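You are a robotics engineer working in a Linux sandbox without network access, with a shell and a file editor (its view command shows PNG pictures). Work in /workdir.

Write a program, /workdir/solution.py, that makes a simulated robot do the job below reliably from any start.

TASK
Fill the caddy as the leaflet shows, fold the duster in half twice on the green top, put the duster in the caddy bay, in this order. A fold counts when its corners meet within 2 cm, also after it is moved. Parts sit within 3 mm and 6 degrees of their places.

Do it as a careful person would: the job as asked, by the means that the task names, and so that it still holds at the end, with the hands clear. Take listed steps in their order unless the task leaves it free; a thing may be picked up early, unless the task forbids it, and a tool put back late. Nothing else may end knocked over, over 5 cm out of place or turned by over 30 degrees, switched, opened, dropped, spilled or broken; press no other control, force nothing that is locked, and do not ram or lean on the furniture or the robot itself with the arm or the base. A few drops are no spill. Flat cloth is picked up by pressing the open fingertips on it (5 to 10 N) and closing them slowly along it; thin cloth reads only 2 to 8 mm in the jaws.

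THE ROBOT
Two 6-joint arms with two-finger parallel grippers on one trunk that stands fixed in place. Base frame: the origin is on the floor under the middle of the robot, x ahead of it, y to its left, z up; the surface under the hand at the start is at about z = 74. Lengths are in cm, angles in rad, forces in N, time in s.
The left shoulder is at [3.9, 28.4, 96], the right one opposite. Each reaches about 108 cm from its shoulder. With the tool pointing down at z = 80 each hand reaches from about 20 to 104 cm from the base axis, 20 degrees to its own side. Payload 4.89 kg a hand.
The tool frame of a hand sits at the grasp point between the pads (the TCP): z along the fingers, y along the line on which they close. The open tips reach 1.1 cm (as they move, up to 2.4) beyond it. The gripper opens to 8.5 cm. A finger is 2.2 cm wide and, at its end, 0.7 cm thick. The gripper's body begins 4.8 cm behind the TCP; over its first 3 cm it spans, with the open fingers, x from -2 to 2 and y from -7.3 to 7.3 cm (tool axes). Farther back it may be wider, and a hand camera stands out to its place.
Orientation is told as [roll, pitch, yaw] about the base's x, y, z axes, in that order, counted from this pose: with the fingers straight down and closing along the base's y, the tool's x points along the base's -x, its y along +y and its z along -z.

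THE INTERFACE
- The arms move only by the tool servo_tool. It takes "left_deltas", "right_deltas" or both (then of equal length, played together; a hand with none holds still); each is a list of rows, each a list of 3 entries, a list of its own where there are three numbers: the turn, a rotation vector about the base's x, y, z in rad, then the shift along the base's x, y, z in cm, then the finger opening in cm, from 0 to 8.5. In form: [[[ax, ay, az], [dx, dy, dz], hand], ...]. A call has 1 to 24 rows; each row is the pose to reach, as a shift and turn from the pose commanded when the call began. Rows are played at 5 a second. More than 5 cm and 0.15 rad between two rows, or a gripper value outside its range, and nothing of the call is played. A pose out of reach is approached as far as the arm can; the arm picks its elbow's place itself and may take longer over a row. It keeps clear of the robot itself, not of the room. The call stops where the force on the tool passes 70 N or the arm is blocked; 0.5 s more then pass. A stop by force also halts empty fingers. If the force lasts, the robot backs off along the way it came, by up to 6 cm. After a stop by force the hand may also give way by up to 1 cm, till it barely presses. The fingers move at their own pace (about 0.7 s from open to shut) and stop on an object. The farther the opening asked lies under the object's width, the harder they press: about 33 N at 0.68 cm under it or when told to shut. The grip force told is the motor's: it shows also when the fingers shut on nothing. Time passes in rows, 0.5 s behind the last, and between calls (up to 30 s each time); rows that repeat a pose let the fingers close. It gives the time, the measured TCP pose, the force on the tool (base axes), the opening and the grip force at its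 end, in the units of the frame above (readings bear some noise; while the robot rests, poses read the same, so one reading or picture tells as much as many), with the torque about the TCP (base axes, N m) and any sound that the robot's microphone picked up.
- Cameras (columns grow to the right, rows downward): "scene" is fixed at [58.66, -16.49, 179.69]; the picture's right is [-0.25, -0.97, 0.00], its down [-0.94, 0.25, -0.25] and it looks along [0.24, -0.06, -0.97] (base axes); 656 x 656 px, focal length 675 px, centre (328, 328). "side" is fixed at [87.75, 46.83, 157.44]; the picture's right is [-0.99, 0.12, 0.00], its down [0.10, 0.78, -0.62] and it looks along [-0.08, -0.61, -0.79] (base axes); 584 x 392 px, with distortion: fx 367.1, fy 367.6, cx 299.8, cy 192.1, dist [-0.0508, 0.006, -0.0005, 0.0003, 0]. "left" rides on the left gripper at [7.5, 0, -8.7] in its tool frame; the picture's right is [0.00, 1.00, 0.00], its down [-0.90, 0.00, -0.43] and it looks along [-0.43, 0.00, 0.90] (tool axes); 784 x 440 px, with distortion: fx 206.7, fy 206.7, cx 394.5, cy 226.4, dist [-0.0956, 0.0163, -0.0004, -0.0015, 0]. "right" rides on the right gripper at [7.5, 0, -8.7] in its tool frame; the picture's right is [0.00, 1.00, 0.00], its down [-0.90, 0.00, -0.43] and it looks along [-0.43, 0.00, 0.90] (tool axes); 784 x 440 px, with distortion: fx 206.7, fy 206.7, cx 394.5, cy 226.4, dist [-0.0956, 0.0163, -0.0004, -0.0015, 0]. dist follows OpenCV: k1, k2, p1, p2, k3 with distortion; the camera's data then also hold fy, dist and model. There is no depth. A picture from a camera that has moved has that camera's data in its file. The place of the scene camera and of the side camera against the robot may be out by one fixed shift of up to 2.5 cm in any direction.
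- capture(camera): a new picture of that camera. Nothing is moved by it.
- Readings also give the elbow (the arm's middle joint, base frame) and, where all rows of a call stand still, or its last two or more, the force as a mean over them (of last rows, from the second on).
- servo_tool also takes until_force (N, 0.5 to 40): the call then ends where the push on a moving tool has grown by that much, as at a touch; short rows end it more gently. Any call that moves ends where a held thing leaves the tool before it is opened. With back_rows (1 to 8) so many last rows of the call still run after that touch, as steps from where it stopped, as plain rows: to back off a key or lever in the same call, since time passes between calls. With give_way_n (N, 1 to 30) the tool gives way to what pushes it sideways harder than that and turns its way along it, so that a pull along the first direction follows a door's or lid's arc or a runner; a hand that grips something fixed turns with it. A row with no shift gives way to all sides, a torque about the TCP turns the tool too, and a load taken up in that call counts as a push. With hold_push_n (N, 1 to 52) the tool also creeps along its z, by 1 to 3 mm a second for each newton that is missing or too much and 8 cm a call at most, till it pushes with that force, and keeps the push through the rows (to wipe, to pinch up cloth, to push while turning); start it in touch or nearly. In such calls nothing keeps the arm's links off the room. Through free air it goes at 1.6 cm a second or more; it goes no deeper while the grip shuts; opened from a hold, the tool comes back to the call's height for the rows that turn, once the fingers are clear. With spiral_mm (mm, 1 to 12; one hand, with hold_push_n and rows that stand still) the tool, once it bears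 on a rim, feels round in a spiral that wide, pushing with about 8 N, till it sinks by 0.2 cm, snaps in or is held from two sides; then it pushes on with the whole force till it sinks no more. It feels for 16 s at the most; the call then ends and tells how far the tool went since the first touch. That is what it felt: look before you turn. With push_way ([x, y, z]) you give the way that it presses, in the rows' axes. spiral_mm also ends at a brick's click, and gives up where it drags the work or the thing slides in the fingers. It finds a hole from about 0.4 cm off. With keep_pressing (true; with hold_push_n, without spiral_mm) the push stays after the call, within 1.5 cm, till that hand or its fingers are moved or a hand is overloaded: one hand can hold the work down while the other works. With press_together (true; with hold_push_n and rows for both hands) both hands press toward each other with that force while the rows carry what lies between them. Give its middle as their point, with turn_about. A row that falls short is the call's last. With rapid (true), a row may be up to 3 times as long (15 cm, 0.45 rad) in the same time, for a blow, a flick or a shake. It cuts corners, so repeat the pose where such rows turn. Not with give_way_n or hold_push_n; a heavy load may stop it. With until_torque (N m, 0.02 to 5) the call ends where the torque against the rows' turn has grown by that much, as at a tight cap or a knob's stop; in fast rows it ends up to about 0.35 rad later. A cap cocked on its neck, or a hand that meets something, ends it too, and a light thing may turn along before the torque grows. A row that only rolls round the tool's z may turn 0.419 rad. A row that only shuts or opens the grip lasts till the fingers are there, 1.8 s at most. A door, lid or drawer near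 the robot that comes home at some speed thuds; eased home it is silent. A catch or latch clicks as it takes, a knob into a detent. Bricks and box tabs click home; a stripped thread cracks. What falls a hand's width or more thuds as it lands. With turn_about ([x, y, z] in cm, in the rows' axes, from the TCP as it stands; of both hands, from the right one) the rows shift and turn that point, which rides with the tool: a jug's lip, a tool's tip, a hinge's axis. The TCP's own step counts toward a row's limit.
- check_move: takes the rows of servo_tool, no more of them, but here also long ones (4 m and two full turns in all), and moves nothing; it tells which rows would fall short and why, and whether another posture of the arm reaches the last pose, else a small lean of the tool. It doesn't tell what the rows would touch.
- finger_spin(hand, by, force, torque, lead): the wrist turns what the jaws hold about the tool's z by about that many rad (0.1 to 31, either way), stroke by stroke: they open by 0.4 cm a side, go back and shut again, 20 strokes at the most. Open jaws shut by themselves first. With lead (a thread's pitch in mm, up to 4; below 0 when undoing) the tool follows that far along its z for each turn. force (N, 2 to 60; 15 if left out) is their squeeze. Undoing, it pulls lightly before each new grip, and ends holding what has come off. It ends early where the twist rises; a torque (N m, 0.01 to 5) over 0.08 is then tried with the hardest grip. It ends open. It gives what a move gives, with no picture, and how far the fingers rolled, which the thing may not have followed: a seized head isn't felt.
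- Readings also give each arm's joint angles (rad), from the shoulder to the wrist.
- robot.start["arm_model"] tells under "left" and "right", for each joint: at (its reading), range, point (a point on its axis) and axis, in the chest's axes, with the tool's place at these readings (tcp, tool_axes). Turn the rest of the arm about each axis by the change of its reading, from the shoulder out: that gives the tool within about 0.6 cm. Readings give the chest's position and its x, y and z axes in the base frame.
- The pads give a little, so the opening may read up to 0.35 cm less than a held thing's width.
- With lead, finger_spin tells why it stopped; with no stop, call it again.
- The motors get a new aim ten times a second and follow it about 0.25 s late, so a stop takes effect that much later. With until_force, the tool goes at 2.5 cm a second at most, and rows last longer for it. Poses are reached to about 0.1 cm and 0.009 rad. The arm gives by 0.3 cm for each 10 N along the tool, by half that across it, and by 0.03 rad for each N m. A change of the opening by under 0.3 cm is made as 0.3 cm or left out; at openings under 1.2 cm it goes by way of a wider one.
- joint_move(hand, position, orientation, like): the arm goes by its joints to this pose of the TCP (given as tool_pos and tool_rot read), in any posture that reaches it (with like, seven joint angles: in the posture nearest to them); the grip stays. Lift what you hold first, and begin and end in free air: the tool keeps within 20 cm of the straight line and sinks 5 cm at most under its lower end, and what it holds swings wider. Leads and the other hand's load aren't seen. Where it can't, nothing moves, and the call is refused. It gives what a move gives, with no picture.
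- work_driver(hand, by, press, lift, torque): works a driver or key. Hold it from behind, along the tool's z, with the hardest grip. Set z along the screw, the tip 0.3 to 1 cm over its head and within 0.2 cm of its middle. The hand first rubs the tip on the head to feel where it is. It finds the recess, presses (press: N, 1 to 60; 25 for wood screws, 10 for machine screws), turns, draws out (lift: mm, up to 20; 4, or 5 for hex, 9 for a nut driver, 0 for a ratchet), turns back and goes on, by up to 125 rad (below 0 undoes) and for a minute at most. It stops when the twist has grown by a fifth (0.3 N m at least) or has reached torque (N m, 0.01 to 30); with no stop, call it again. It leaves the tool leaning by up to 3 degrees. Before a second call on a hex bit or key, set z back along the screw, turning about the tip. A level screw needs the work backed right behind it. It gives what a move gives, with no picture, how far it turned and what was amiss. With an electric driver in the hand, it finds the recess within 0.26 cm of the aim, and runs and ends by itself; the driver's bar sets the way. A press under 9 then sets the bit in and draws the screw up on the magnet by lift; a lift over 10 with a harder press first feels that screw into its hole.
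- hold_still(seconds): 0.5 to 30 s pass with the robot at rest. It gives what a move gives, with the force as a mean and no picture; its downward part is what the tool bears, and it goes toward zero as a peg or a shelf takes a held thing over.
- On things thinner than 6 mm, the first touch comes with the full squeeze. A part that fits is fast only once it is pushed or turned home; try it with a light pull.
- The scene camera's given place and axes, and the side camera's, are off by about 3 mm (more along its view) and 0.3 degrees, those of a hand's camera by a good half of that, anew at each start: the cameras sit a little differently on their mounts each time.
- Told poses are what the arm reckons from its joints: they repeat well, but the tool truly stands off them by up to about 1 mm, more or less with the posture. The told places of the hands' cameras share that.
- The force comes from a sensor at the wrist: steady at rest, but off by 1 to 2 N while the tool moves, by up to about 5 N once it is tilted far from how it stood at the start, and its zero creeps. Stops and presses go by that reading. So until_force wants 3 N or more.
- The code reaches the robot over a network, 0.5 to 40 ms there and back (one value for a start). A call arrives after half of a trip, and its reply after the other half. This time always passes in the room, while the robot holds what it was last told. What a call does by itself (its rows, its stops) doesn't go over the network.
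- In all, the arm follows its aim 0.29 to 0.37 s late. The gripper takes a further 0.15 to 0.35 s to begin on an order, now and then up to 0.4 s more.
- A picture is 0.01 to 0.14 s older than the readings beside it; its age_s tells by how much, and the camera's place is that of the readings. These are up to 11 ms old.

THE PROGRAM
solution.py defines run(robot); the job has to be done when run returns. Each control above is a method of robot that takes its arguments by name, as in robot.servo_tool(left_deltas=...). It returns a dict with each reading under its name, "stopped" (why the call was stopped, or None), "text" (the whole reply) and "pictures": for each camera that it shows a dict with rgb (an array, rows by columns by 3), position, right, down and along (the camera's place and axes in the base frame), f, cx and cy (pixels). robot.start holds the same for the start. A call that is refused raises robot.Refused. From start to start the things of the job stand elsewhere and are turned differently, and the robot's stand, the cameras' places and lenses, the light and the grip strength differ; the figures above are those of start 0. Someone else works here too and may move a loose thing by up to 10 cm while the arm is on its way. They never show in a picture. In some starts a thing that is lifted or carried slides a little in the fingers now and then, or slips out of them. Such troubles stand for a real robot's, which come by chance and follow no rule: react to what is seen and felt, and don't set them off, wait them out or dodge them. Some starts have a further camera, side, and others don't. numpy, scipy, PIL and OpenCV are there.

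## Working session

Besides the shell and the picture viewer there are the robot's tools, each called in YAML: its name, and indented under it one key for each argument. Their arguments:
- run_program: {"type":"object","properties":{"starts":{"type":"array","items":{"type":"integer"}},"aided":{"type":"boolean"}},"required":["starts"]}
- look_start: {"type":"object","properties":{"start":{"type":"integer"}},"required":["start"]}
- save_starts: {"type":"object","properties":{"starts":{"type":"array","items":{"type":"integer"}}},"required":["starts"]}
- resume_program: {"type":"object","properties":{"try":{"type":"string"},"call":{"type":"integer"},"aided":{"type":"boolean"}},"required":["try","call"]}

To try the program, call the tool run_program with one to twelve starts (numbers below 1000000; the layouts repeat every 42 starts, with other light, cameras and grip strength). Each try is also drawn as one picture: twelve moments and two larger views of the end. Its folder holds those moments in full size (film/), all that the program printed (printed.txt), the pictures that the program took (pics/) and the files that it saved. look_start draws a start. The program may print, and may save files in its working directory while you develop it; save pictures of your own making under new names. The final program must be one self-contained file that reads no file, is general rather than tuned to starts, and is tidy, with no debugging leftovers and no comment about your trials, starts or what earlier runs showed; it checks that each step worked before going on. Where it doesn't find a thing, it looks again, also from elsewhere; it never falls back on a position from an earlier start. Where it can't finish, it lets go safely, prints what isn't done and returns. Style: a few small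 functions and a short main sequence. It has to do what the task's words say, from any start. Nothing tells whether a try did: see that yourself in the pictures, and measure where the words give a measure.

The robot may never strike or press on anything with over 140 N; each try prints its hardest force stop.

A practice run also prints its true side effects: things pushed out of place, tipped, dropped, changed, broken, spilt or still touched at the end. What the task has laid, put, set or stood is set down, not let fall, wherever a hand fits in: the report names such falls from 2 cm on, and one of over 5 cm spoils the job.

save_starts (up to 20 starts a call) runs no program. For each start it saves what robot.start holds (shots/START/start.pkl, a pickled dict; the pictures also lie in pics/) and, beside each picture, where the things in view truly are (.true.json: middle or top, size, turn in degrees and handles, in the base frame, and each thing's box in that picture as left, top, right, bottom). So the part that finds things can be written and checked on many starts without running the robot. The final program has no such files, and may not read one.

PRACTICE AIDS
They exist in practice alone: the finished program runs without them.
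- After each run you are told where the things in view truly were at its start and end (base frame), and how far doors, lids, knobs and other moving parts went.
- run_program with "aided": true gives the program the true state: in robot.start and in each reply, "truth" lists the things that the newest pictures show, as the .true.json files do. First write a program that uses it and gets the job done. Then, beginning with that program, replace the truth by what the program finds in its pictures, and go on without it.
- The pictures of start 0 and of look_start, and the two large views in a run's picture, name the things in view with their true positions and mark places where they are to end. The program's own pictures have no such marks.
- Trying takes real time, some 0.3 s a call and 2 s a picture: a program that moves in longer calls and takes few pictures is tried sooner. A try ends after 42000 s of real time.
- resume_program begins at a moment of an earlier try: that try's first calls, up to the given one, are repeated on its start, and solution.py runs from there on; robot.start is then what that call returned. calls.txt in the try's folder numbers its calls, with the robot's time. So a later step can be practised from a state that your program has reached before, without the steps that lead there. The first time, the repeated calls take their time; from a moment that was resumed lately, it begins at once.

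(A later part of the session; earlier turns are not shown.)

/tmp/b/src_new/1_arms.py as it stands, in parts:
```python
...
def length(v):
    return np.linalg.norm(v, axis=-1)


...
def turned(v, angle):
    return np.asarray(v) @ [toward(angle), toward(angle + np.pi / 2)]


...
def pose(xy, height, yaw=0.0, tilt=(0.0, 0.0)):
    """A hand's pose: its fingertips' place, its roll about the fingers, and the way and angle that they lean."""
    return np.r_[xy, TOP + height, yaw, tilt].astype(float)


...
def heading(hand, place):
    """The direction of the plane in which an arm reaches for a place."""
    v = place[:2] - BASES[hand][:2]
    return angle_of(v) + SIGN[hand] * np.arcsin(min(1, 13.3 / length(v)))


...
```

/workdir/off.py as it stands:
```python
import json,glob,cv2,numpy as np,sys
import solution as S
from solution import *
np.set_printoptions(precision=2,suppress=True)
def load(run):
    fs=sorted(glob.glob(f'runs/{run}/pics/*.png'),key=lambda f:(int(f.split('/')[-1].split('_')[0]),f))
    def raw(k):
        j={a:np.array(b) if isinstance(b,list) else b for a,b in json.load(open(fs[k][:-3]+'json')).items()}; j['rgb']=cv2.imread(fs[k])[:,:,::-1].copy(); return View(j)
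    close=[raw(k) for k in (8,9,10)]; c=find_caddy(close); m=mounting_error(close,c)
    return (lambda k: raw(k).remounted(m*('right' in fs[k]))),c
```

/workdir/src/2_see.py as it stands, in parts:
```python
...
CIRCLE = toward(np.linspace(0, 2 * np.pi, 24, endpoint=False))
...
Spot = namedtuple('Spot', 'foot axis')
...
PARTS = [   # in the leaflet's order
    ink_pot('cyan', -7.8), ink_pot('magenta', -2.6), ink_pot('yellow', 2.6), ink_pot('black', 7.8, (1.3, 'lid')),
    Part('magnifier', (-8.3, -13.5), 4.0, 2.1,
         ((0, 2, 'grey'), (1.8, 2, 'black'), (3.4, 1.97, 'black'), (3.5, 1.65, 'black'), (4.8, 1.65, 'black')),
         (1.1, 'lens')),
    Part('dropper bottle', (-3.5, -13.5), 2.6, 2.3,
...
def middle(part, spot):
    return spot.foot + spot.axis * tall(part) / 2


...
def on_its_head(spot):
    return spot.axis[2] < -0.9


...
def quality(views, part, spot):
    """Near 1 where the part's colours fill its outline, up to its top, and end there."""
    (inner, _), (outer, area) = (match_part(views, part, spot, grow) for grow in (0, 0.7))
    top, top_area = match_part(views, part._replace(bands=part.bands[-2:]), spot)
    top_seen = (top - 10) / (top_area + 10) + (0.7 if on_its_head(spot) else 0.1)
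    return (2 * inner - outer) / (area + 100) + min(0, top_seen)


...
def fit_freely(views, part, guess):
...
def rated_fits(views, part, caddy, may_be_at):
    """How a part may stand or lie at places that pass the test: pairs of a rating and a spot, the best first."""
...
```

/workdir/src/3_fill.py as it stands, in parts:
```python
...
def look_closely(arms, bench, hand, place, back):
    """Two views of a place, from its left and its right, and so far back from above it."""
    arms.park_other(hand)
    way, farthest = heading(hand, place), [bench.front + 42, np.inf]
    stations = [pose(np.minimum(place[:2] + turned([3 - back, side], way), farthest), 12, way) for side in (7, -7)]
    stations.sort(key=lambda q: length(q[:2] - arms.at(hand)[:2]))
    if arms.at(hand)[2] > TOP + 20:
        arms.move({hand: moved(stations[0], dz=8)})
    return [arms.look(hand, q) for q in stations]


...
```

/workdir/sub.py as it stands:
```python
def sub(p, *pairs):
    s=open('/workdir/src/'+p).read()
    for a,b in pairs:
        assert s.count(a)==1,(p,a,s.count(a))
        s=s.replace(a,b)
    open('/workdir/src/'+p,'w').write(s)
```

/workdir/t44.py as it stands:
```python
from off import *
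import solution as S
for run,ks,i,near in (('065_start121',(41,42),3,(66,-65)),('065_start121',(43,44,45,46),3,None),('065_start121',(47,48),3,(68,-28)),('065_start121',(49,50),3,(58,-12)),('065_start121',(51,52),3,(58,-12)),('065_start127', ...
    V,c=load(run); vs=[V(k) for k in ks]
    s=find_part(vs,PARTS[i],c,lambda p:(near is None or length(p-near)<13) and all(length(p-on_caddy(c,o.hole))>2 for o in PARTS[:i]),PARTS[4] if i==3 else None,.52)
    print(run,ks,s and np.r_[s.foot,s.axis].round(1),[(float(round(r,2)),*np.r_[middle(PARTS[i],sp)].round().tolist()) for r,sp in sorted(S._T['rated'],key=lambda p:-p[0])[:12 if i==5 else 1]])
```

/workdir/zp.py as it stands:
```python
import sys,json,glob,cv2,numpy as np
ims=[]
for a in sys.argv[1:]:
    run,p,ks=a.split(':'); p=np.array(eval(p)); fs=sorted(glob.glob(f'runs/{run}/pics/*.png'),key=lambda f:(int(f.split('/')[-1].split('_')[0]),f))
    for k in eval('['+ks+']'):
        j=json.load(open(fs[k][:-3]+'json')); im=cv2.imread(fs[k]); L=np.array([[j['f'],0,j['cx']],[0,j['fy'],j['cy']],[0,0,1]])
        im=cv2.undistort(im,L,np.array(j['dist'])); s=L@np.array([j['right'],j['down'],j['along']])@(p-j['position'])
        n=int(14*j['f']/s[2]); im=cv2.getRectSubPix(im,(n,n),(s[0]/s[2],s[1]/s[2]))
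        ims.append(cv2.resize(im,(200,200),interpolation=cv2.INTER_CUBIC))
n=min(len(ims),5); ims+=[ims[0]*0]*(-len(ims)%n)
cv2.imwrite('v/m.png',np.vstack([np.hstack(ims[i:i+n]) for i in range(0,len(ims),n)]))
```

View /workdir/v/m.png

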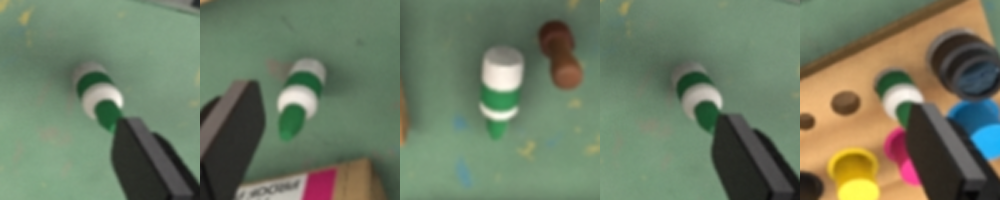

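```bash
cd /workdir; python - <<'E'
from sub import sub
sub('2_see.py',("    (inner, _), (outer, area) =","    (inner, inner_area), (outer, area) ="),
('''    top_seen = (top - 10) / (top_area + 10) + (0.7 if on_its_head(spot) else 0.1)
    return (2 * inner - outer) / (area + 100) + min(0, top_seen)
''','''    topped = (top + inner / 30 - 10) / (top_area + inner_area / 30 + 10)    # the rest stands in for an unseen top
    return (2 * inner - outer) / (area + 100) + min(0, topped + (0.7 if on_its_head(spot) else 0.1))
'''))
sub('3_fill.py',('''    way, farthest = heading(hand, place), [bench.front + 42, np.inf]
    stations = [pose(np.minimum(place[:2] + turned([3 - back, side], way), farthest), 12, way) for side in (7, -7)]
''','''    way, farthest = heading(hand, place), bench.front + 42      # beyond that stands the leaflet
    aims = place[:2] + turned([(3 - back, 7), (3 - back, -7)], way)
    stations = [pose([min(x, farthest), y], 12, way, (np.clip((x - farthest) / 20, 0, 0.5), 0)) for x, y in aims]
'''))
E
python build.py; python t44.py | cut -c1-110; python - <<'E'
from off import *
V,c=load('064_start37')
for k,p in ((59,(57.6,-16)),(64,(98.2,-59)),(82,(58.3,-16)),(85,(59,-53.7))):
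    s=rated_fits([V(k+2),V(k+3)],PARTS[5],c,lambda q:length(q-p)<13); print(k,s and (round(s[0][0],2),np.r_[s[0][1]]))
E
(OMP_NUM_THREADS=1 python t42.py 0 > a.txt 2>&1 &); OMP_NUM_THREADS=1 python t42.py 1 > b.txt 2>&1; while pgrep -f "t42.py 0$" >/dev/null; do sleep 3; done; cat a.txt b.txt | sort -k2 | cut -c1-90 | head
```

```text
1274 lines
065_start121 (41, 42) [ 65.7 -64.4  74.8   0.    0.    1. ] [(0.69, 66.0, -64.0, 77.0)]
065_start121 (43, 44, 45, 46) [ 65.7 -64.4  74.8   0.    0.    1. ] [(0.65, 66.0, -64.0, 77.0)]
065_start121 (47, 48) None [(0.74, 68.0, -29.0, 76.0)]
065_start121 (49, 50) None [(0.47, 59.0, -12.0, 75.0)]
065_start121 (51, 52) None [(0.78, 58.0, -12.0, 76.0)]
065_start127 (37, 38) [95.5  1.4 74.   0.   0.   1. ] [(0.96, 96.0, 1.0, 76.0)]
065_start127 (39, 40, 41, 42) [95.6  1.4 74.   0.   0.   1. ] [(0.92, 96.0, 1.0, 76.0)]
065_start127 (43, 44) None []
065_start123 (4, 5, 6, 7) [67.5 -1.9 74.   0.   0.   1. ] [(0.91, 68.0, -2.0, 76.0)]
59 (np.float64(1.29), array([ 57.76, -16.07,  74.  ,   0.  ,   0.  ,   1.  ]))
64 (np.float64(0.12), array([ 97.17, -61.85,  74.81,   0.63,   0.76,   0.15]))
82 (np.float64(1.29), array([ 58.44, -15.89,  74.  ,   0.  ,   0.  ,   1.  ]))
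85 (np.float64(0.44), array([ 59.02, -53.69,  74.8 ,   0.  ,   0.  ,   1.  ]))
054_start6:49.3,-8.1,82.5:31 black ink pot 0.44 [-0.   0.8  0.6] 
054_start4:77.6,-30.5,79.1:44 dabber 0.44 [ 0.2 -0.2  1. ] on
062_start49:61.9,-32.4,75.3:54 dabber 0.48 [-0.2 -1.  -0. ] on
054_start6:101.6,-14.7,76.8:41 dropper bottle 0.43 [ 0.7  0.3 -0.7] 
064_start37:100.5,-28.7,77.5:45 dropper bottle 0.69 [0. 0. 1.] 
054_start12:98.1,-10.1,78.1:34 magnifier 0.60 [ 0.9 -0.4 -0.4] 
```

run_program:
  starts: [121,123,127,205,272,252,228,224,245]
  aided: true

```text
start 121: the program ran to its end; ended at 862 s after 440 calls; force stops 0; side effects: none; picture: runs/070_start121/film.png
truly, at the start (base frame, cm): caddy middle [72.7, -56.6, 75.1], turned -87.0 degrees; cyan ink pot middle [56.1, -24.4, 76.1], turned 140.0 degrees; magenta ink pot middle [80.7, -22.2, 76.1], turned 134.0 degrees; yellow ink pot middle [76.4, -34.0, 76.1], turned 46.0 degrees; black ink pot middle [68.5, -17.5, 76.1], turned 50.0 degrees; stand magnifier middle [68.5, -28.7, 76.4], turned -177.0 degrees; dropper bottle middle [91.4, -32.9, 77.5], turned -84.0 degrees; small dabber middle [82.5, -33.4, 76.6], turned -75.0 degrees; round proof stamp middle [92.7, -24.6, 76.5], turned 166.0 degrees; marking crayon middle [79.1, -27.3, 76.3], turned 157.0 degrees; duster middle [78.0, 6.8, 76.2], its own corners [[80.4, 7.5, 74.1], [86.6, 4.2, 75.7], [69.5, 7.2, 74.5], [75.7, 17.9, 74.1]], 22% lying open; green top top [87.0, -20.0, 74.0], turned -90.0 degrees; caddy bay top [78.8, -56.4, 74.8], turned -87.0 degrees
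truly, at the end (base frame, cm): caddy middle [72.8, -56.8, 75.1], turned -87.0 degrees; cyan ink pot middle [65.2, -49.3, 76.9], turned 176.0 degrees; magenta ink pot middle [65.5, -54.5, 76.9], turned 83.0 degrees; yellow ink pot middle [65.8, -59.6, 76.9], turned 2.0 degrees; black ink pot middle [66.0, -64.8, 76.9], turned -7.0 degrees; stand magnifier middle [58.9, -49.2, 77.2], turned 162.0 degrees; dropper bottle middle [59.2, -53.9, 78.3], turned 177.0 degrees; small dabber middle [59.4, -57.7, 77.4], turned -146.0 degrees; round proof stamp middle [59.8, -65.8, 77.3], turned 127.0 degrees; marking crayon middle [59.5, -61.2, 77.1], turned 63.0 degrees; duster middle [78.0, -55.5, 75.2], its own corners [[70.7, -49.0, 75.5], [71.1, -49.1, 75.6], [71.0, -48.9, 74.9], [70.9, -48.9, 75.1]], 27% lying open; green top top [87.0, -20.0, 74.0], turned -90.0 degrees; caddy bay top [78.9, -56.5, 74.8], turned -87.0 degrees

start 123: the program ran to its end; ended at 807 s after 405 calls; force stops 0; side effects: none; picture: runs/070_start123/film.png
truly, at the start (base frame, cm): caddy middle [77.0, -27.8, 75.1], turned -106.0 degrees; cyan ink pot middle [58.6, 8.4, 76.1], turned 0.0 degrees; magenta ink pot middle [64.8, 7.6, 76.1], turned 127.0 degrees; yellow ink pot middle [67.4, -2.1, 76.1], turned 128.0 degrees; black ink pot middle [89.6, 4.8, 76.1], turned 84.0 degrees; stand magnifier middle [77.0, 24.1, 76.4], turned -19.0 degrees; dropper bottle middle [80.4, -4.0, 77.5], turned -175.0 degrees; small dabber middle [77.5, 5.1, 76.6], turned 41.0 degrees; round proof stamp middle [83.3, 3.7, 76.5], turned -33.0 degrees; marking crayon middle [86.5, 13.3, 76.3], turned -77.0 degrees; duster middle [77.8, 41.0, 75.9], its own corners [[82.4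, 38.0, 74.1], [84.1, 34.1, 75.9], [71.2, 47.5, 74.1], [81.8, 50.4, 74.1]], 25% lying open; green top top [87.0, 10.0, 74.0], turned -90.0 degrees; caddy bay top [82.9, -29.5, 74.8], turned -106.0 degrees
truly, at the end (base frame, cm): caddy middle [77.1, -27.9, 75.1], turned -106.0 degrees; cyan ink pot middle [72.5, -18.4, 76.9], turned -9.0 degrees; magenta ink pot middle [71.0, -23.3, 76.9], turned 132.0 degrees; yellow ink pot middle [69.5, -28.4, 76.9], turned 140.0 degrees; black ink pot middle [68.1, -33.3, 76.9], turned 104.0 degrees; stand magnifier middle [66.6, -16.2, 77.2], turned -44.0 degrees; dropper bottle middle [65.2, -20.7, 78.3], turned -101.0 degrees; small dabber middle [64.1, -24.4, 77.4], turned 75.0 degrees; round proof stamp middle [61.9, -32.3, 77.3], turned -69.0 degrees; marking crayon middle [63.1, -28.0, 77.1], turned -21.0 degrees; duster middle [82.0, -30.0, 75.2], its own corners [[73.6, -34.6, 75.2], [73.5, -34.6, 75.1], [73.7, -35.3, 75.0], [73.4, -34.8, 74.9]], 27% lying open; green top top [87.0, 10.0, 74.0], turned -90.0 degrees; caddy bay top [83.0, -29.6, 74.8], turned -106.0 degrees

start 127: the program ran to its end; ended at 938 s after 460 calls; force stops 0; side effects: none; picture: runs/070_start127/film.png
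truly, at the start (base frame, cm): caddy middle [77.3, -58.5, 75.1], turned -105.0 degrees; cyan ink pot middle [76.0, -20.4, 76.1], turned 5.0 degrees; magenta ink pot middle [91.1, -30.9, 76.1], turned 132.0 degrees; yellow ink pot middle [65.0, -35.5, 76.1], turned -85.0 degrees; black ink pot middle [88.5, -8.8, 76.1], turned -84.0 degrees; stand magnifier middle [92.8, -3.0, 76.4], turned 179.0 degrees; dropper bottle middle [70.5, -23.2, 77.5], turned -55.0 degrees; small dabber middle [91.1, 4.1, 76.6], turned 126.0 degrees; round proof stamp middle [78.1, -4.5, 76.5], turned -13.0 degrees; marking crayon middle [88.6, -14.1, 76.3], turned -115.0 degrees; duster middle [79.6, 20.6, 76.2], its own corners [[83.0, 21.3, 74.1], [88.9, 18.4, 76.4], [72.6, 24.9, 78.8], [77.0, 28.1, 74.1]], 20% lying open; green top top [92.0, -15.0, 74.0], turned -90.0 degrees; caddy bay top [83.2, -60.0, 74.8], turned -105.0 degrees
truly, at the end (base frame, cm): caddy middle [77.4, -58.5, 75.1], turned -105.0 degrees; cyan ink pot middle [72.4, -49.2, 76.9], turned 20.0 degrees; magenta ink pot middle [71.2, -54.1, 76.9], turned 66.0 degrees; yellow ink pot middle [69.8, -59.1, 76.9], turned -145.0 degrees; black ink pot middle [68.5, -64.1, 76.9], turned 162.0 degrees; stand magnifier middle [66.6, -47.0, 77.2], turned 145.0 degrees; dropper bottle middle [65.3, -51.6, 78.3], turned 178.0 degrees; small dabber middle [64.4, -55.3, 77.4], turned 169.0 degrees; round proof stamp middle [62.3, -63.1, 77.3], turned -80.0 degrees; marking crayon middle [63.4, -58.7, 77.1], turned 130.0 degrees; duster middle [83.0, -58.9, 75.2], its own corners [[78.3, -50.8, 75.5], [77.9, -50.8, 74.9], [77.6, -51.3, 75.3], [78.0, -50.7, 75.3]], 28% lying open; green top top [92.0, -15.0, 74.0],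 turned -90.0 degrees; caddy bay top [83.3, -60.0, 74.8], turned -105.0 degrees

start 205: the program ran to its end; ended at 874 s after 453 calls; force stops 0; side effects: none; picture: runs/070_start205/film.png
truly, at the start (base frame, cm): caddy middle [72.7, -56.6, 75.1], turned -87.0 degrees; cyan ink pot middle [56.1, -24.4, 76.1], turned 140.0 degrees; magenta ink pot middle [80.7, -22.2, 76.1], turned 134.0 degrees; yellow ink pot middle [76.4, -34.0, 76.1], turned 46.0 degrees; black ink pot middle [68.5, -17.5, 76.1], turned 50.0 degrees; stand magnifier middle [68.5, -28.7, 76.4], turned -177.0 degrees; dropper bottle middle [91.4, -32.9, 77.5], turned -84.0 degrees; small dabber middle [82.5, -33.4, 76.6], turned -75.0 degrees; round proof stamp middle [92.7, -24.6, 76.5], turned 166.0 degrees; marking crayon middle [79.1, -27.3, 76.3], turned 157.0 degrees; duster middle [78.0, 6.8, 76.2], its own corners [[80.4, 7.5, 74.1], [86.6, 4.2, 75.7], [69.5, 7.2, 74.5], [75.7, 17.9, 74.1]], 22% lying open; green top top [87.0, -20.0, 74.0], turned -90.0 degrees; caddy bay top [78.8, -56.4, 74.8], turned -87.0 degrees
truly, at the end (base frame, cm): caddy middle [72.7, -56.6, 75.1], turned -88.0 degrees; cyan ink pot middle [65.1, -49.2, 76.9], turned 175.0 degrees; magenta ink pot middle [65.4, -54.3, 76.9], turned 80.0 degrees; yellow ink pot middle [65.7, -59.5, 76.9], turned 2.0 degrees; black ink pot middle [65.9, -64.7, 76.9], turned -8.0 degrees; stand magnifier middle [58.9, -48.9, 77.2], turned 161.0 degrees; dropper bottle middle [59.1, -53.6, 78.3], turned 178.0 degrees; small dabber middle [59.3, -57.6, 77.4], turned -144.0 degrees; round proof stamp middle [59.6, -65.6, 77.3], turned 126.0 degrees; marking crayon middle [59.4, -61.1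, 77.1], turned 63.0 degrees; duster middle [78.2, -55.4, 75.4], its own corners [[70.8, -49.3, 75.2], [71.1, -49.3, 75.4], [70.4, -49.2, 74.9], [70.3, -49.7, 75.0]], 26% lying open; green top top [87.0, -20.0, 74.0], turned -90.0 degrees; caddy bay top [78.8, -56.4, 74.8], turned -88.0 degrees

start 272: the program ran to its end; ended at 1059 s after 552 calls; force stops 0; side effects: none; picture: runs/070_start272/film.png
truly, at the start (base frame, cm): caddy middle [72.7, -36.9, 75.1], turned -96.0 degrees; cyan ink pot middle [69.1, -16.8, 76.1], turned 172.0 degrees; magenta ink pot middle [60.6, -17.1, 76.1], turned -160.0 degrees; yellow ink pot middle [76.8, -10.7, 76.1], turned 180.0 degrees; black ink pot middle [88.1, -5.8, 76.1], turned -43.0 degrees; stand magnifier middle [83.0, -15.7, 76.4], turned -67.0 degrees; dropper bottle middle [95.7, -12.1, 77.5], turned 100.0 degrees; small dabber middle [63.4, -11.6, 76.6], turned 69.0 degrees; round proof stamp middle [95.2, -23.4, 76.5], turned 68.0 degrees; marking crayon middle [83.0, -4.9, 76.3], turned -67.0 degrees; duster middle [75.4, 23.6, 75.7], its own corners [[78.5, 21.5, 74.1], [80.2, 11.2, 76.8], [66.9, 30.6, 74.1], [82.1, 33.6, 74.1]], 27% lying open; green top top [87.0, -10.0, 74.0], turned -90.0 degrees; caddy bay top [78.8, -37.5, 74.8], turned -96.0 degrees
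truly, at the end (base frame, cm): caddy middle [72.7, -36.9, 75.1], turned -96.0 degrees; cyan ink pot middle [66.3, -28.5, 76.9], turned -149.0 degrees; magenta ink pot middle [65.8, -33.6, 76.9], turned 134.0 degrees; yellow ink pot middle [65.3, -38.8, 76.9], turned 114.0 degrees; black ink pot middle [64.8, -44.0, 76.9], turned -113.0 degrees; stand magnifier middle [60.2, -27.4, 77.2], turned -75.0 degrees; dropper bottle middle [59.6, -32.0, 78.3], turned 151.0 degrees; small dabber middle [59.2, -35.9, 77.4], turned -34.0 degrees; round proof stamp middle [58.5, -44.0, 77.3], turned 57.0 degrees; marking crayon middle [58.9, -39.5, 77.1], turned 175.0 degrees; duster middle [78.6, -36.4, 75.4], its own corners [[72.1, -29.1, 74.9], [72.4, -29.1, 75.3], [72.1, -29.2, 75.2], [72.3, -29.5, 75.1]], 26% lying open; green top top [87.0, -10.0, 74.0], turned -90.0 degrees; caddy bay top [78.8, -37.6, 74.8], turned -96.0 degrees

start 252: the program ran to its end; ended at 997 s after 496 calls; force stops 0; side effects: none; picture: runs/070_start252/film.png
truly, at the start (base frame, cm): caddy middle [77.9, -45.5, 75.1], turned -86.0 degrees; cyan ink pot middle [97.7, -29.6, 76.1], turned 54.0 degrees; magenta ink pot middle [85.0, -1.3, 76.1], turned 132.0 degrees; yellow ink pot middle [60.7, -23.7, 76.1], turned 58.0 degrees; black ink pot middle [81.3, -26.5, 76.1], turned -58.0 degrees; stand magnifier middle [88.0, -23.8, 76.4], turned -112.0 degrees; dropper bottle middle [80.1, -12.9, 77.5], turned 50.0 degrees; small dabber middle [74.4, -28.0, 76.6], turned 177.0 degrees; round proof stamp middle [95.8, -13.8, 76.5], turned 153.0 degrees; marking crayon middle [66.9, -20.8, 76.3], turned -87.0 degrees; duster middle [71.7, 15.1, 76.1], its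 own corners [[75.6, 16.7, 74.1], [82.2, 12.2, 75.6], [64.4, 18.3, 74.1], [70.7, 24.5, 74.1]], 24% lying open; green top top [92.0, -15.0, 74.0], turned -90.0 degrees; caddy bay top [84.0, -45.1, 74.8], turned -86.0 degrees
truly, at the end (base frame, cm): caddy middle [78.2, -45.2, 75.1], turned -87.0 degrees; cyan ink pot middle [70.6, -37.9, 76.9], turned 102.0 degrees; magenta ink pot middle [71.0, -43.0, 76.9], turned 64.0 degrees; yellow ink pot middle [71.3, -48.2, 76.9], turned 4.0 degrees; black ink pot middle [71.6, -53.4, 76.9], turned -108.0 degrees; stand magnifier middle [64.3, -37.7, 77.2], turned -177.0 degrees; dropper bottle middle [64.6, -42.6, 78.3], turned -66.0 degrees; small dabber middle [64.7, -46.3, 77.4], turned 97.0 degrees; round proof stamp middle [65.3, -54.3, 77.3], turned 88.0 degrees; marking crayon middle [65.1, -49.9, 77.1], turned 172.0 degrees; duster middle [83.7, -43.6, 75.2], its own corners [[76.8, -37.1, 75.1], [76.1, -37.3, 75.1], [76.3, -37.3, 75.7], [76.7, -36.9, 74.9]], 27% lying open; green top top [92.0, -15.0, 74.0], turned -90.0 degrees; caddy bay top [84.3, -44.8, 74.8], turned -87.0 degrees

start 228: the program ran to its end; ended at 1184 s after 578 calls; force stops 0; side effects: none; picture: runs/070_start228/film.png
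truly, at the start (base frame, cm): caddy middle [91.0, -37.6, 75.1], turned -175.0 degrees; cyan ink pot middle [68.6, -16.4, 76.1], turned 66.0 degrees; magenta ink pot middle [79.6, 7.5, 76.1], turned -118.0 degrees; yellow ink pot middle [79.2, -3.9, 76.1], turned 61.0 degrees; black ink pot middle [70.6, -25.2, 76.1], turned -110.0 degrees; stand magnifier middle [85.5, -5.6, 76.4], turned -72.0 degrees; dropper bottle middle [89.7, -14.4, 77.5], turned -82.0 degrees; small dabber middle [71.2, -11.1, 76.6], turned 116.0 degrees; round proof stamp middle [98.9, -13.4, 76.5], turned 129.0 degrees; marking crayon middle [104.8, -9.8, 76.3], turned 101.0 degrees; duster middle [85.6, 31.9, 76.4], its own corners [[88.2, 32.5, 74.1], [94.3, 28.8, 75.0], [77.6, 33.7, 74.1], [84.2, 42.9, 74.1]], 23% lying open; green top top [97.0, -5.0, 74.0], turned -90.0 degrees; caddy bay top [91.5, -43.6, 74.8], turned -175.0 degrees
truly, at the end (base frame, cm): caddy middle [91.0, -37.8, 75.1], turned -176.0 degrees; cyan ink pot middle [98.2, -30.1, 76.9], turned 30.0 degrees; magenta ink pot middle [93.0, -30.4, 76.9], turned -146.0 degrees; yellow ink pot middle [87.8, -30.8, 76.9], turned 7.0 degrees; black ink pot middle [82.8, -31.2, 76.9], turned -142.0 degrees; stand magnifier middle [98.3, -23.6, 77.2], turned -54.0 degrees; dropper bottle middle [93.4, -24.1, 78.3], turned -68.0 degrees; small dabber middle [89.6, -24.4, 77.4], turned 104.0 degrees; round proof stamp middle [81.7, -25.0, 77.3], turned 122.0 degrees; marking crayon middle [86.1, -24.7, 77.1], turned 93.0 degrees; duster middle [90.6, -43.5, 75.2], its own corners [[83.3, -37.4, 75.4], [83.2, -36.9, 75.3], [83.6, -36.7, 74.9], [83.5, -37.5, 75.6]], 27% lying open; green top top [97.0, -5.0, 74.0], turned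 -90.0 degrees; caddy bay top [91.5, -43.9, 74.8], turned -176.0 degrees

start 224: the program ran to its end; ended at 823 s after 413 calls; force stops 0; side effects: none; picture: runs/070_start224/film.png
truly, at the start (base frame, cm): caddy middle [73.9, -58.4, 75.1], turned 172.0 degrees; cyan ink pot middle [79.6, -6.1, 76.1], turned -69.0 degrees; magenta ink pot middle [86.7, -10.9, 76.1], turned -175.0 degrees; yellow ink pot middle [81.1, -22.3, 76.1], turned 20.0 degrees; black ink pot middle [65.3, -26.4, 76.1], turned -126.0 degrees; stand magnifier middle [91.5, -25.1, 76.4], turned -91.0 degrees; dropper bottle middle [99.0, -31.0, 77.5], turned -132.0 degrees; small dabber middle [68.5, -20.2, 76.6], turned -60.0 degrees; round proof stamp middle [96.3, -6.1, 76.5], turned 162.0 degrees; marking crayon middle [86.9, -27.6, 76.3], turned 157.0 degrees; duster middle [71.3, 14.4, 75.8], its own corners [[75.1, 13.5, 74.1], [79.3, 8.6, 77.2], [69.4, 20.7, 75.5], [68.2, 22.4, 74.1]], 26% lying open; green top top [92.0, -20.0, 74.0], turned -90.0 degrees; caddy bay top [73.0, -64.5, 74.8], turned 172.0 degrees
truly, at the end (base frame, cm): caddy middle [73.9, -58.4, 75.1], turned 172.0 degrees; cyan ink pot middle [82.6, -52.3, 76.9], turned -133.0 degrees; magenta ink pot middle [77.6, -51.6, 76.9], turned 125.0 degrees; yellow ink pot middle [72.3, -50.9, 76.9], turned -34.0 degrees; black ink pot middle [67.3, -50.1, 76.9], turned -168.0 degrees; stand magnifier middle [84.0, -46.2, 77.2], turned -67.0 degrees; dropper bottle middle [79.2, -45.5, 78.3], turned -119.0 degrees; small dabber middle [75.5, -45.1, 77.4], turned -82.0 degrees; round proof stamp middle [67.6, -43.8, 77.3], turned 134.0 degrees; marking crayon middle [72.0, -44.5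, 77.1], turned 158.0 degrees; duster middle [72.2, -63.5, 75.2], its own corners [[66.6, -56.4, 75.7], [66.5, -56.1, 75.4], [65.8, -55.5, 74.9], [66.4, -55.4, 74.9]], 28% lying open; green top top [92.0, -20.0, 74.0], turned -90.0 degrees; caddy bay top [73.0, -64.5, 74.8], turned 172.0 degrees

start 245: the program ran to its end; ended at 592 s after 316 calls; force stops 0; side effects: proof magenta on the floor; picture: runs/070_start245/film.png
truly, at the start (base frame, cm): caddy middle [84.9, -48.3, 75.1], turned 43.0 degrees; cyan ink pot middle [97.4, -2.6, 76.1], turned 54.0 degrees; magenta ink pot middle [82.1, -20.1, 76.1], turned 74.0 degrees; yellow ink pot middle [83.3, -13.8, 76.1], turned -60.0 degrees; black ink pot middle [95.5, -18.6, 76.1], turned 156.0 degrees; stand magnifier middle [90.3, -8.9, 76.4], turned 119.0 degrees; dropper bottle middle [76.8, -23.4, 77.5], turned -35.0 degrees; small dabber middle [74.8, -4.9, 76.6], turned -10.0 degrees; round proof stamp middle [103.9, -23.6, 76.5], turned -157.0 degrees; marking crayon middle [88.6, 8.6, 76.3], turned 94.0 degrees; duster middle [75.0, 20.7, 75.9], its own corners [[78.2, 22.1, 74.1], [84.9, 20.3, 74.9], [69.7, 23.3, 75.4], [70.6, 33.1, 74.1]], 26% lying open; green top top [97.0, -10.0, 74.0], turned -90.0 degrees; caddy bay top [80.7, -43.9, 74.8], turned 43.0 degrees
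truly, at the end (base frame, cm): caddy middle [84.9, -48.3, 75.1], turned 43.0 degrees; cyan ink pot middle [84.1, -58.8, 76.9], turned -12.0 degrees; magenta ink pot middle [132.6, -125.2, 1.6], turned -151.0 degrees; yellow ink pot middle [83.3, -13.8, 76.1], turned -60.0 degrees; black ink pot middle [95.5, -18.6, 76.1], turned 156.0 degrees; stand magnifier middle [90.3, -8.9, 76.4], turned 119.0 degrees; dropper bottle middle [76.8, -23.4, 77.5], turned -35.0 degrees; small dabber middle [74.8, -4.9, 76.6], turned -10.0 degrees; round proof stamp middle [103.9, -23.6, 76.5], turned -157.0 degrees; marking crayon middle [88.6, 8.6, 76.3], turned 94.0 degrees; duster middle [75.0, 20.7, 75.9], its own corners [[78.2, 22.1, 74.1], [84.9, 20.3, 74.9], [69.7, 23.3, 75.4], [70.6, 33.1, 74.1]], 26% lying open; green top top [97.0, -10.0, 74.0], turned -90.0 degrees; caddy bay top [80.7, -43.9, 74.8], turned 43.0 degrees
Stopped: the magenta ink pot is not in its hole. Not done: fill the caddy; fold the duster twice and put it in the bay; check that the parts still sit in their holes
```

```bash
cd /workdir; grep -v far runs/070_start245/log.txt | head -16 | cut -c1-175; echo; grep -h -E "stopped in row . \(right|spiral|BACK|blocked|SHORT|REFUSED|aslant" runs/070*/log.txt | cut -c1-50 | sed 's/row [0-9]*/row/' | sort | uniq -c; echo; grep -h -B1 -A1 "held thing left" runs/05[4]*/log.txt runs/06[124]*/log.txt runs/070*/log.txt | awk '/fit.* near/{l=$0} /stopped/{s=$4; if (p ~ /fit.* near|pick/) {getline n; split(n,a," "); printf "%s r%s %s; ", a[3], s, a[length(a)]}} {p=$0}'
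```

```text
bearings 61.24 61.12 [84.9, -48.2, 0.75] [-0.19, 0.22, -0.08, 0.16, 0.03, -0.04]
 40.5
  fit 11 cyan ink pot near 0.9 [97.44, -2.65, 74.0] True err [0.04, -0.05, 0.0] 0
   stopped in row 3 (right hand): the held thing left the tool; the comma
  fit! 13 cyan ink pot near 0.81 [98.69, -0.76, 75.83] [0.56, 0.83, -0.05] err [-0.03, -0.03, 0.12] 90
  fit! 15 cyan ink pot near 0.81 [98.52, -0.86, 75.58] [0.57, 0.82, -0.05] err [-0.19, -0.13, -0.12] 90
   left pick -2.16 [100.24, 0.5, 75.01, -0.61, 0.57, -0.4] 0.7 4.2 aside [68.74, -16.17, 75.01, -0.26, 0.67, -0.18]
  fit! 17 cyan ink pot near 0.82 [68.11, -18.01, 75.61] [0.27, 0.96, -0.03] err [0.17, 0.01, -0.06] 90
   right pick 0.69 [68.79, -15.57, 75.14, 1.3, -0.23, -0.84] -0.87 3.2 aside [68.75, -15.87, 76.71, 0.2, 0.69, 0.14]
  fit 19 cyan ink pot near 0.96 [68.37, -15.94, 74.0] True err [0.07, -0.04, 0.0] 0
  fit! 22 cyan ink pot near 0.72 [84.22, -59.0, 74.8] True err [0.12, -0.2, -0.0] 0
  fit 24 magenta ink pot near 0.92 [82.17, -20.08, 74.0] True err [0.07, 0.02, 0.0] 0
   stopped in row 13 (right hand): the held thing left the tool; the comm
  fit! 26 magenta ink pot near 0.76 [88.28, -62.14, 76.02] [-0.17, 0.44, 0.88] err [0.02, -0.82, 0.07] 90
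  fit! 28 magenta ink pot near 0.72 [87.62, -60.78, 76.2] True err [-0.28, -0.38, 0.5] 90
   grip 4.72

      1    spiral [-0.04, 0.18, -0.11]
      1    spiral [-0.08, -0.28, -0.08]
      1    spiral [-0.37, 0.49, 0.53]
      1    spiral [0.01, 0.04, -0.11]
      1    spiral [0.02, 0.01, -0.17]
      1    spiral [0.03, 0.11, -0.23]
      1    spiral [0.09, 0.02, -0.57]
      3    stopped in row (right hand): the held thing l

dabber r3 95; stamp r4 99; magnifier r7 90; magenta r10 0; black r10 0; magnifier r3 90; magnifier r3 90; cyan r5 90; cyan r3 11; dabber r3 95; cyan r3 90; cyan r3 90; black r6 90; dropper r4 90; crayon r4 0; yellow r3 90; dropper r5 90; dropper r11 90; magenta r14 90; cyan r3 90; magenta r13 90; cyan r6 90; cyan r3 90; 
```

```bash
cd /workdir; sed -n '/grip 4.72/,+2p' runs/070_start245/log.txt | cut -c1-150; python zp.py 070_start245:88,-60.5,77.5:28,29,30,31,32; cat > t48.py <<'E'
from off import *
import pickle,os,solution as S
V,c=load('070_start245'); p=PARTS[1]
for k in (26,28):
    t=[t for kk in (k-1,k) for t in pickle.load(open('runs/070_start245/k%03d.pkl'%kk,'rb'))['truth'] if 'magenta' in t['name']][-1]; m=np.array(t['centre']); vs=[V(k+2),V(k+3)]
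    s=rated_fits(vs,p,c,lambda q:length(q-m[:2])<13); print(k,m,[(float(round(r,2)),*np.r_[middle(p,sp),sp.axis].round(1).tolist()) for r,sp in s[:5]])
    b=max((Spot(m-a*2.1,a) for a in np.c_[CIRCLE,np.zeros(24)]),key=lambda s:quality(vs,p,s)); f=fit_freely(vs,p,b); print('   truth',b.axis,quality(vs,p,b),middle(p,f),f.axis,quality(vs,p,f))
E
python t48.py
```

```text
   grip 4.72
  fit! 30 magenta ink pot near -0.46 [88.04, -55.39, 74.8] True err [-44.56, 69.81, 75.3] 90
  fit! 34 magenta ink pot far -0.47 [88.04, -55.39, 74.8] True err [-44.56, 69.81, 75.3] 90
26 [ 87.9 -60.4  77.8] [(0.77, 87.9, -61.2, 77.9, -0.2, 0.4, 0.9), (0.77, 87.9, -61.2, 78.0, -0.2, 0.5, 0.9), (0.73, 87.8, -61.5, 78.2, -0.1, 0.6, 0.8), (0.71, 87.9, -60.4, 77.9, 0.0, -1.0, -0.1), (0.7, 87.8, -60.4, 77.9, 0.0, -1.0, -0.0)]
   truth [-0. -1.  0.] 0.6603392847395301 [ 87.88 -60.54  77.75] [ 0.01 -1.    0.02] 0.7023772586855972
28 [ 87.9 -60.4  77.8] [(0.74, 87.8, -60.8, 78.3, 0.0, 0.0, 1.0), (0.74, 87.8, -60.8, 78.3, 0.0, 0.0, 1.0), (0.74, 87.9, -60.8, 77.9, -0.2, 0.1, 1.0), (0.73, 88.0, -60.9, 77.9, -0.2, 0.1, 1.0), (0.72, 87.9, -60.5, 77.8, 0.0, -1.0, -0.1)]
   truth [-0. -1.  0.] 0.6836756873969456 [ 87.9  -60.52  77.74] [ 0.02 -1.   -0.02] 0.7220524881219481
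```

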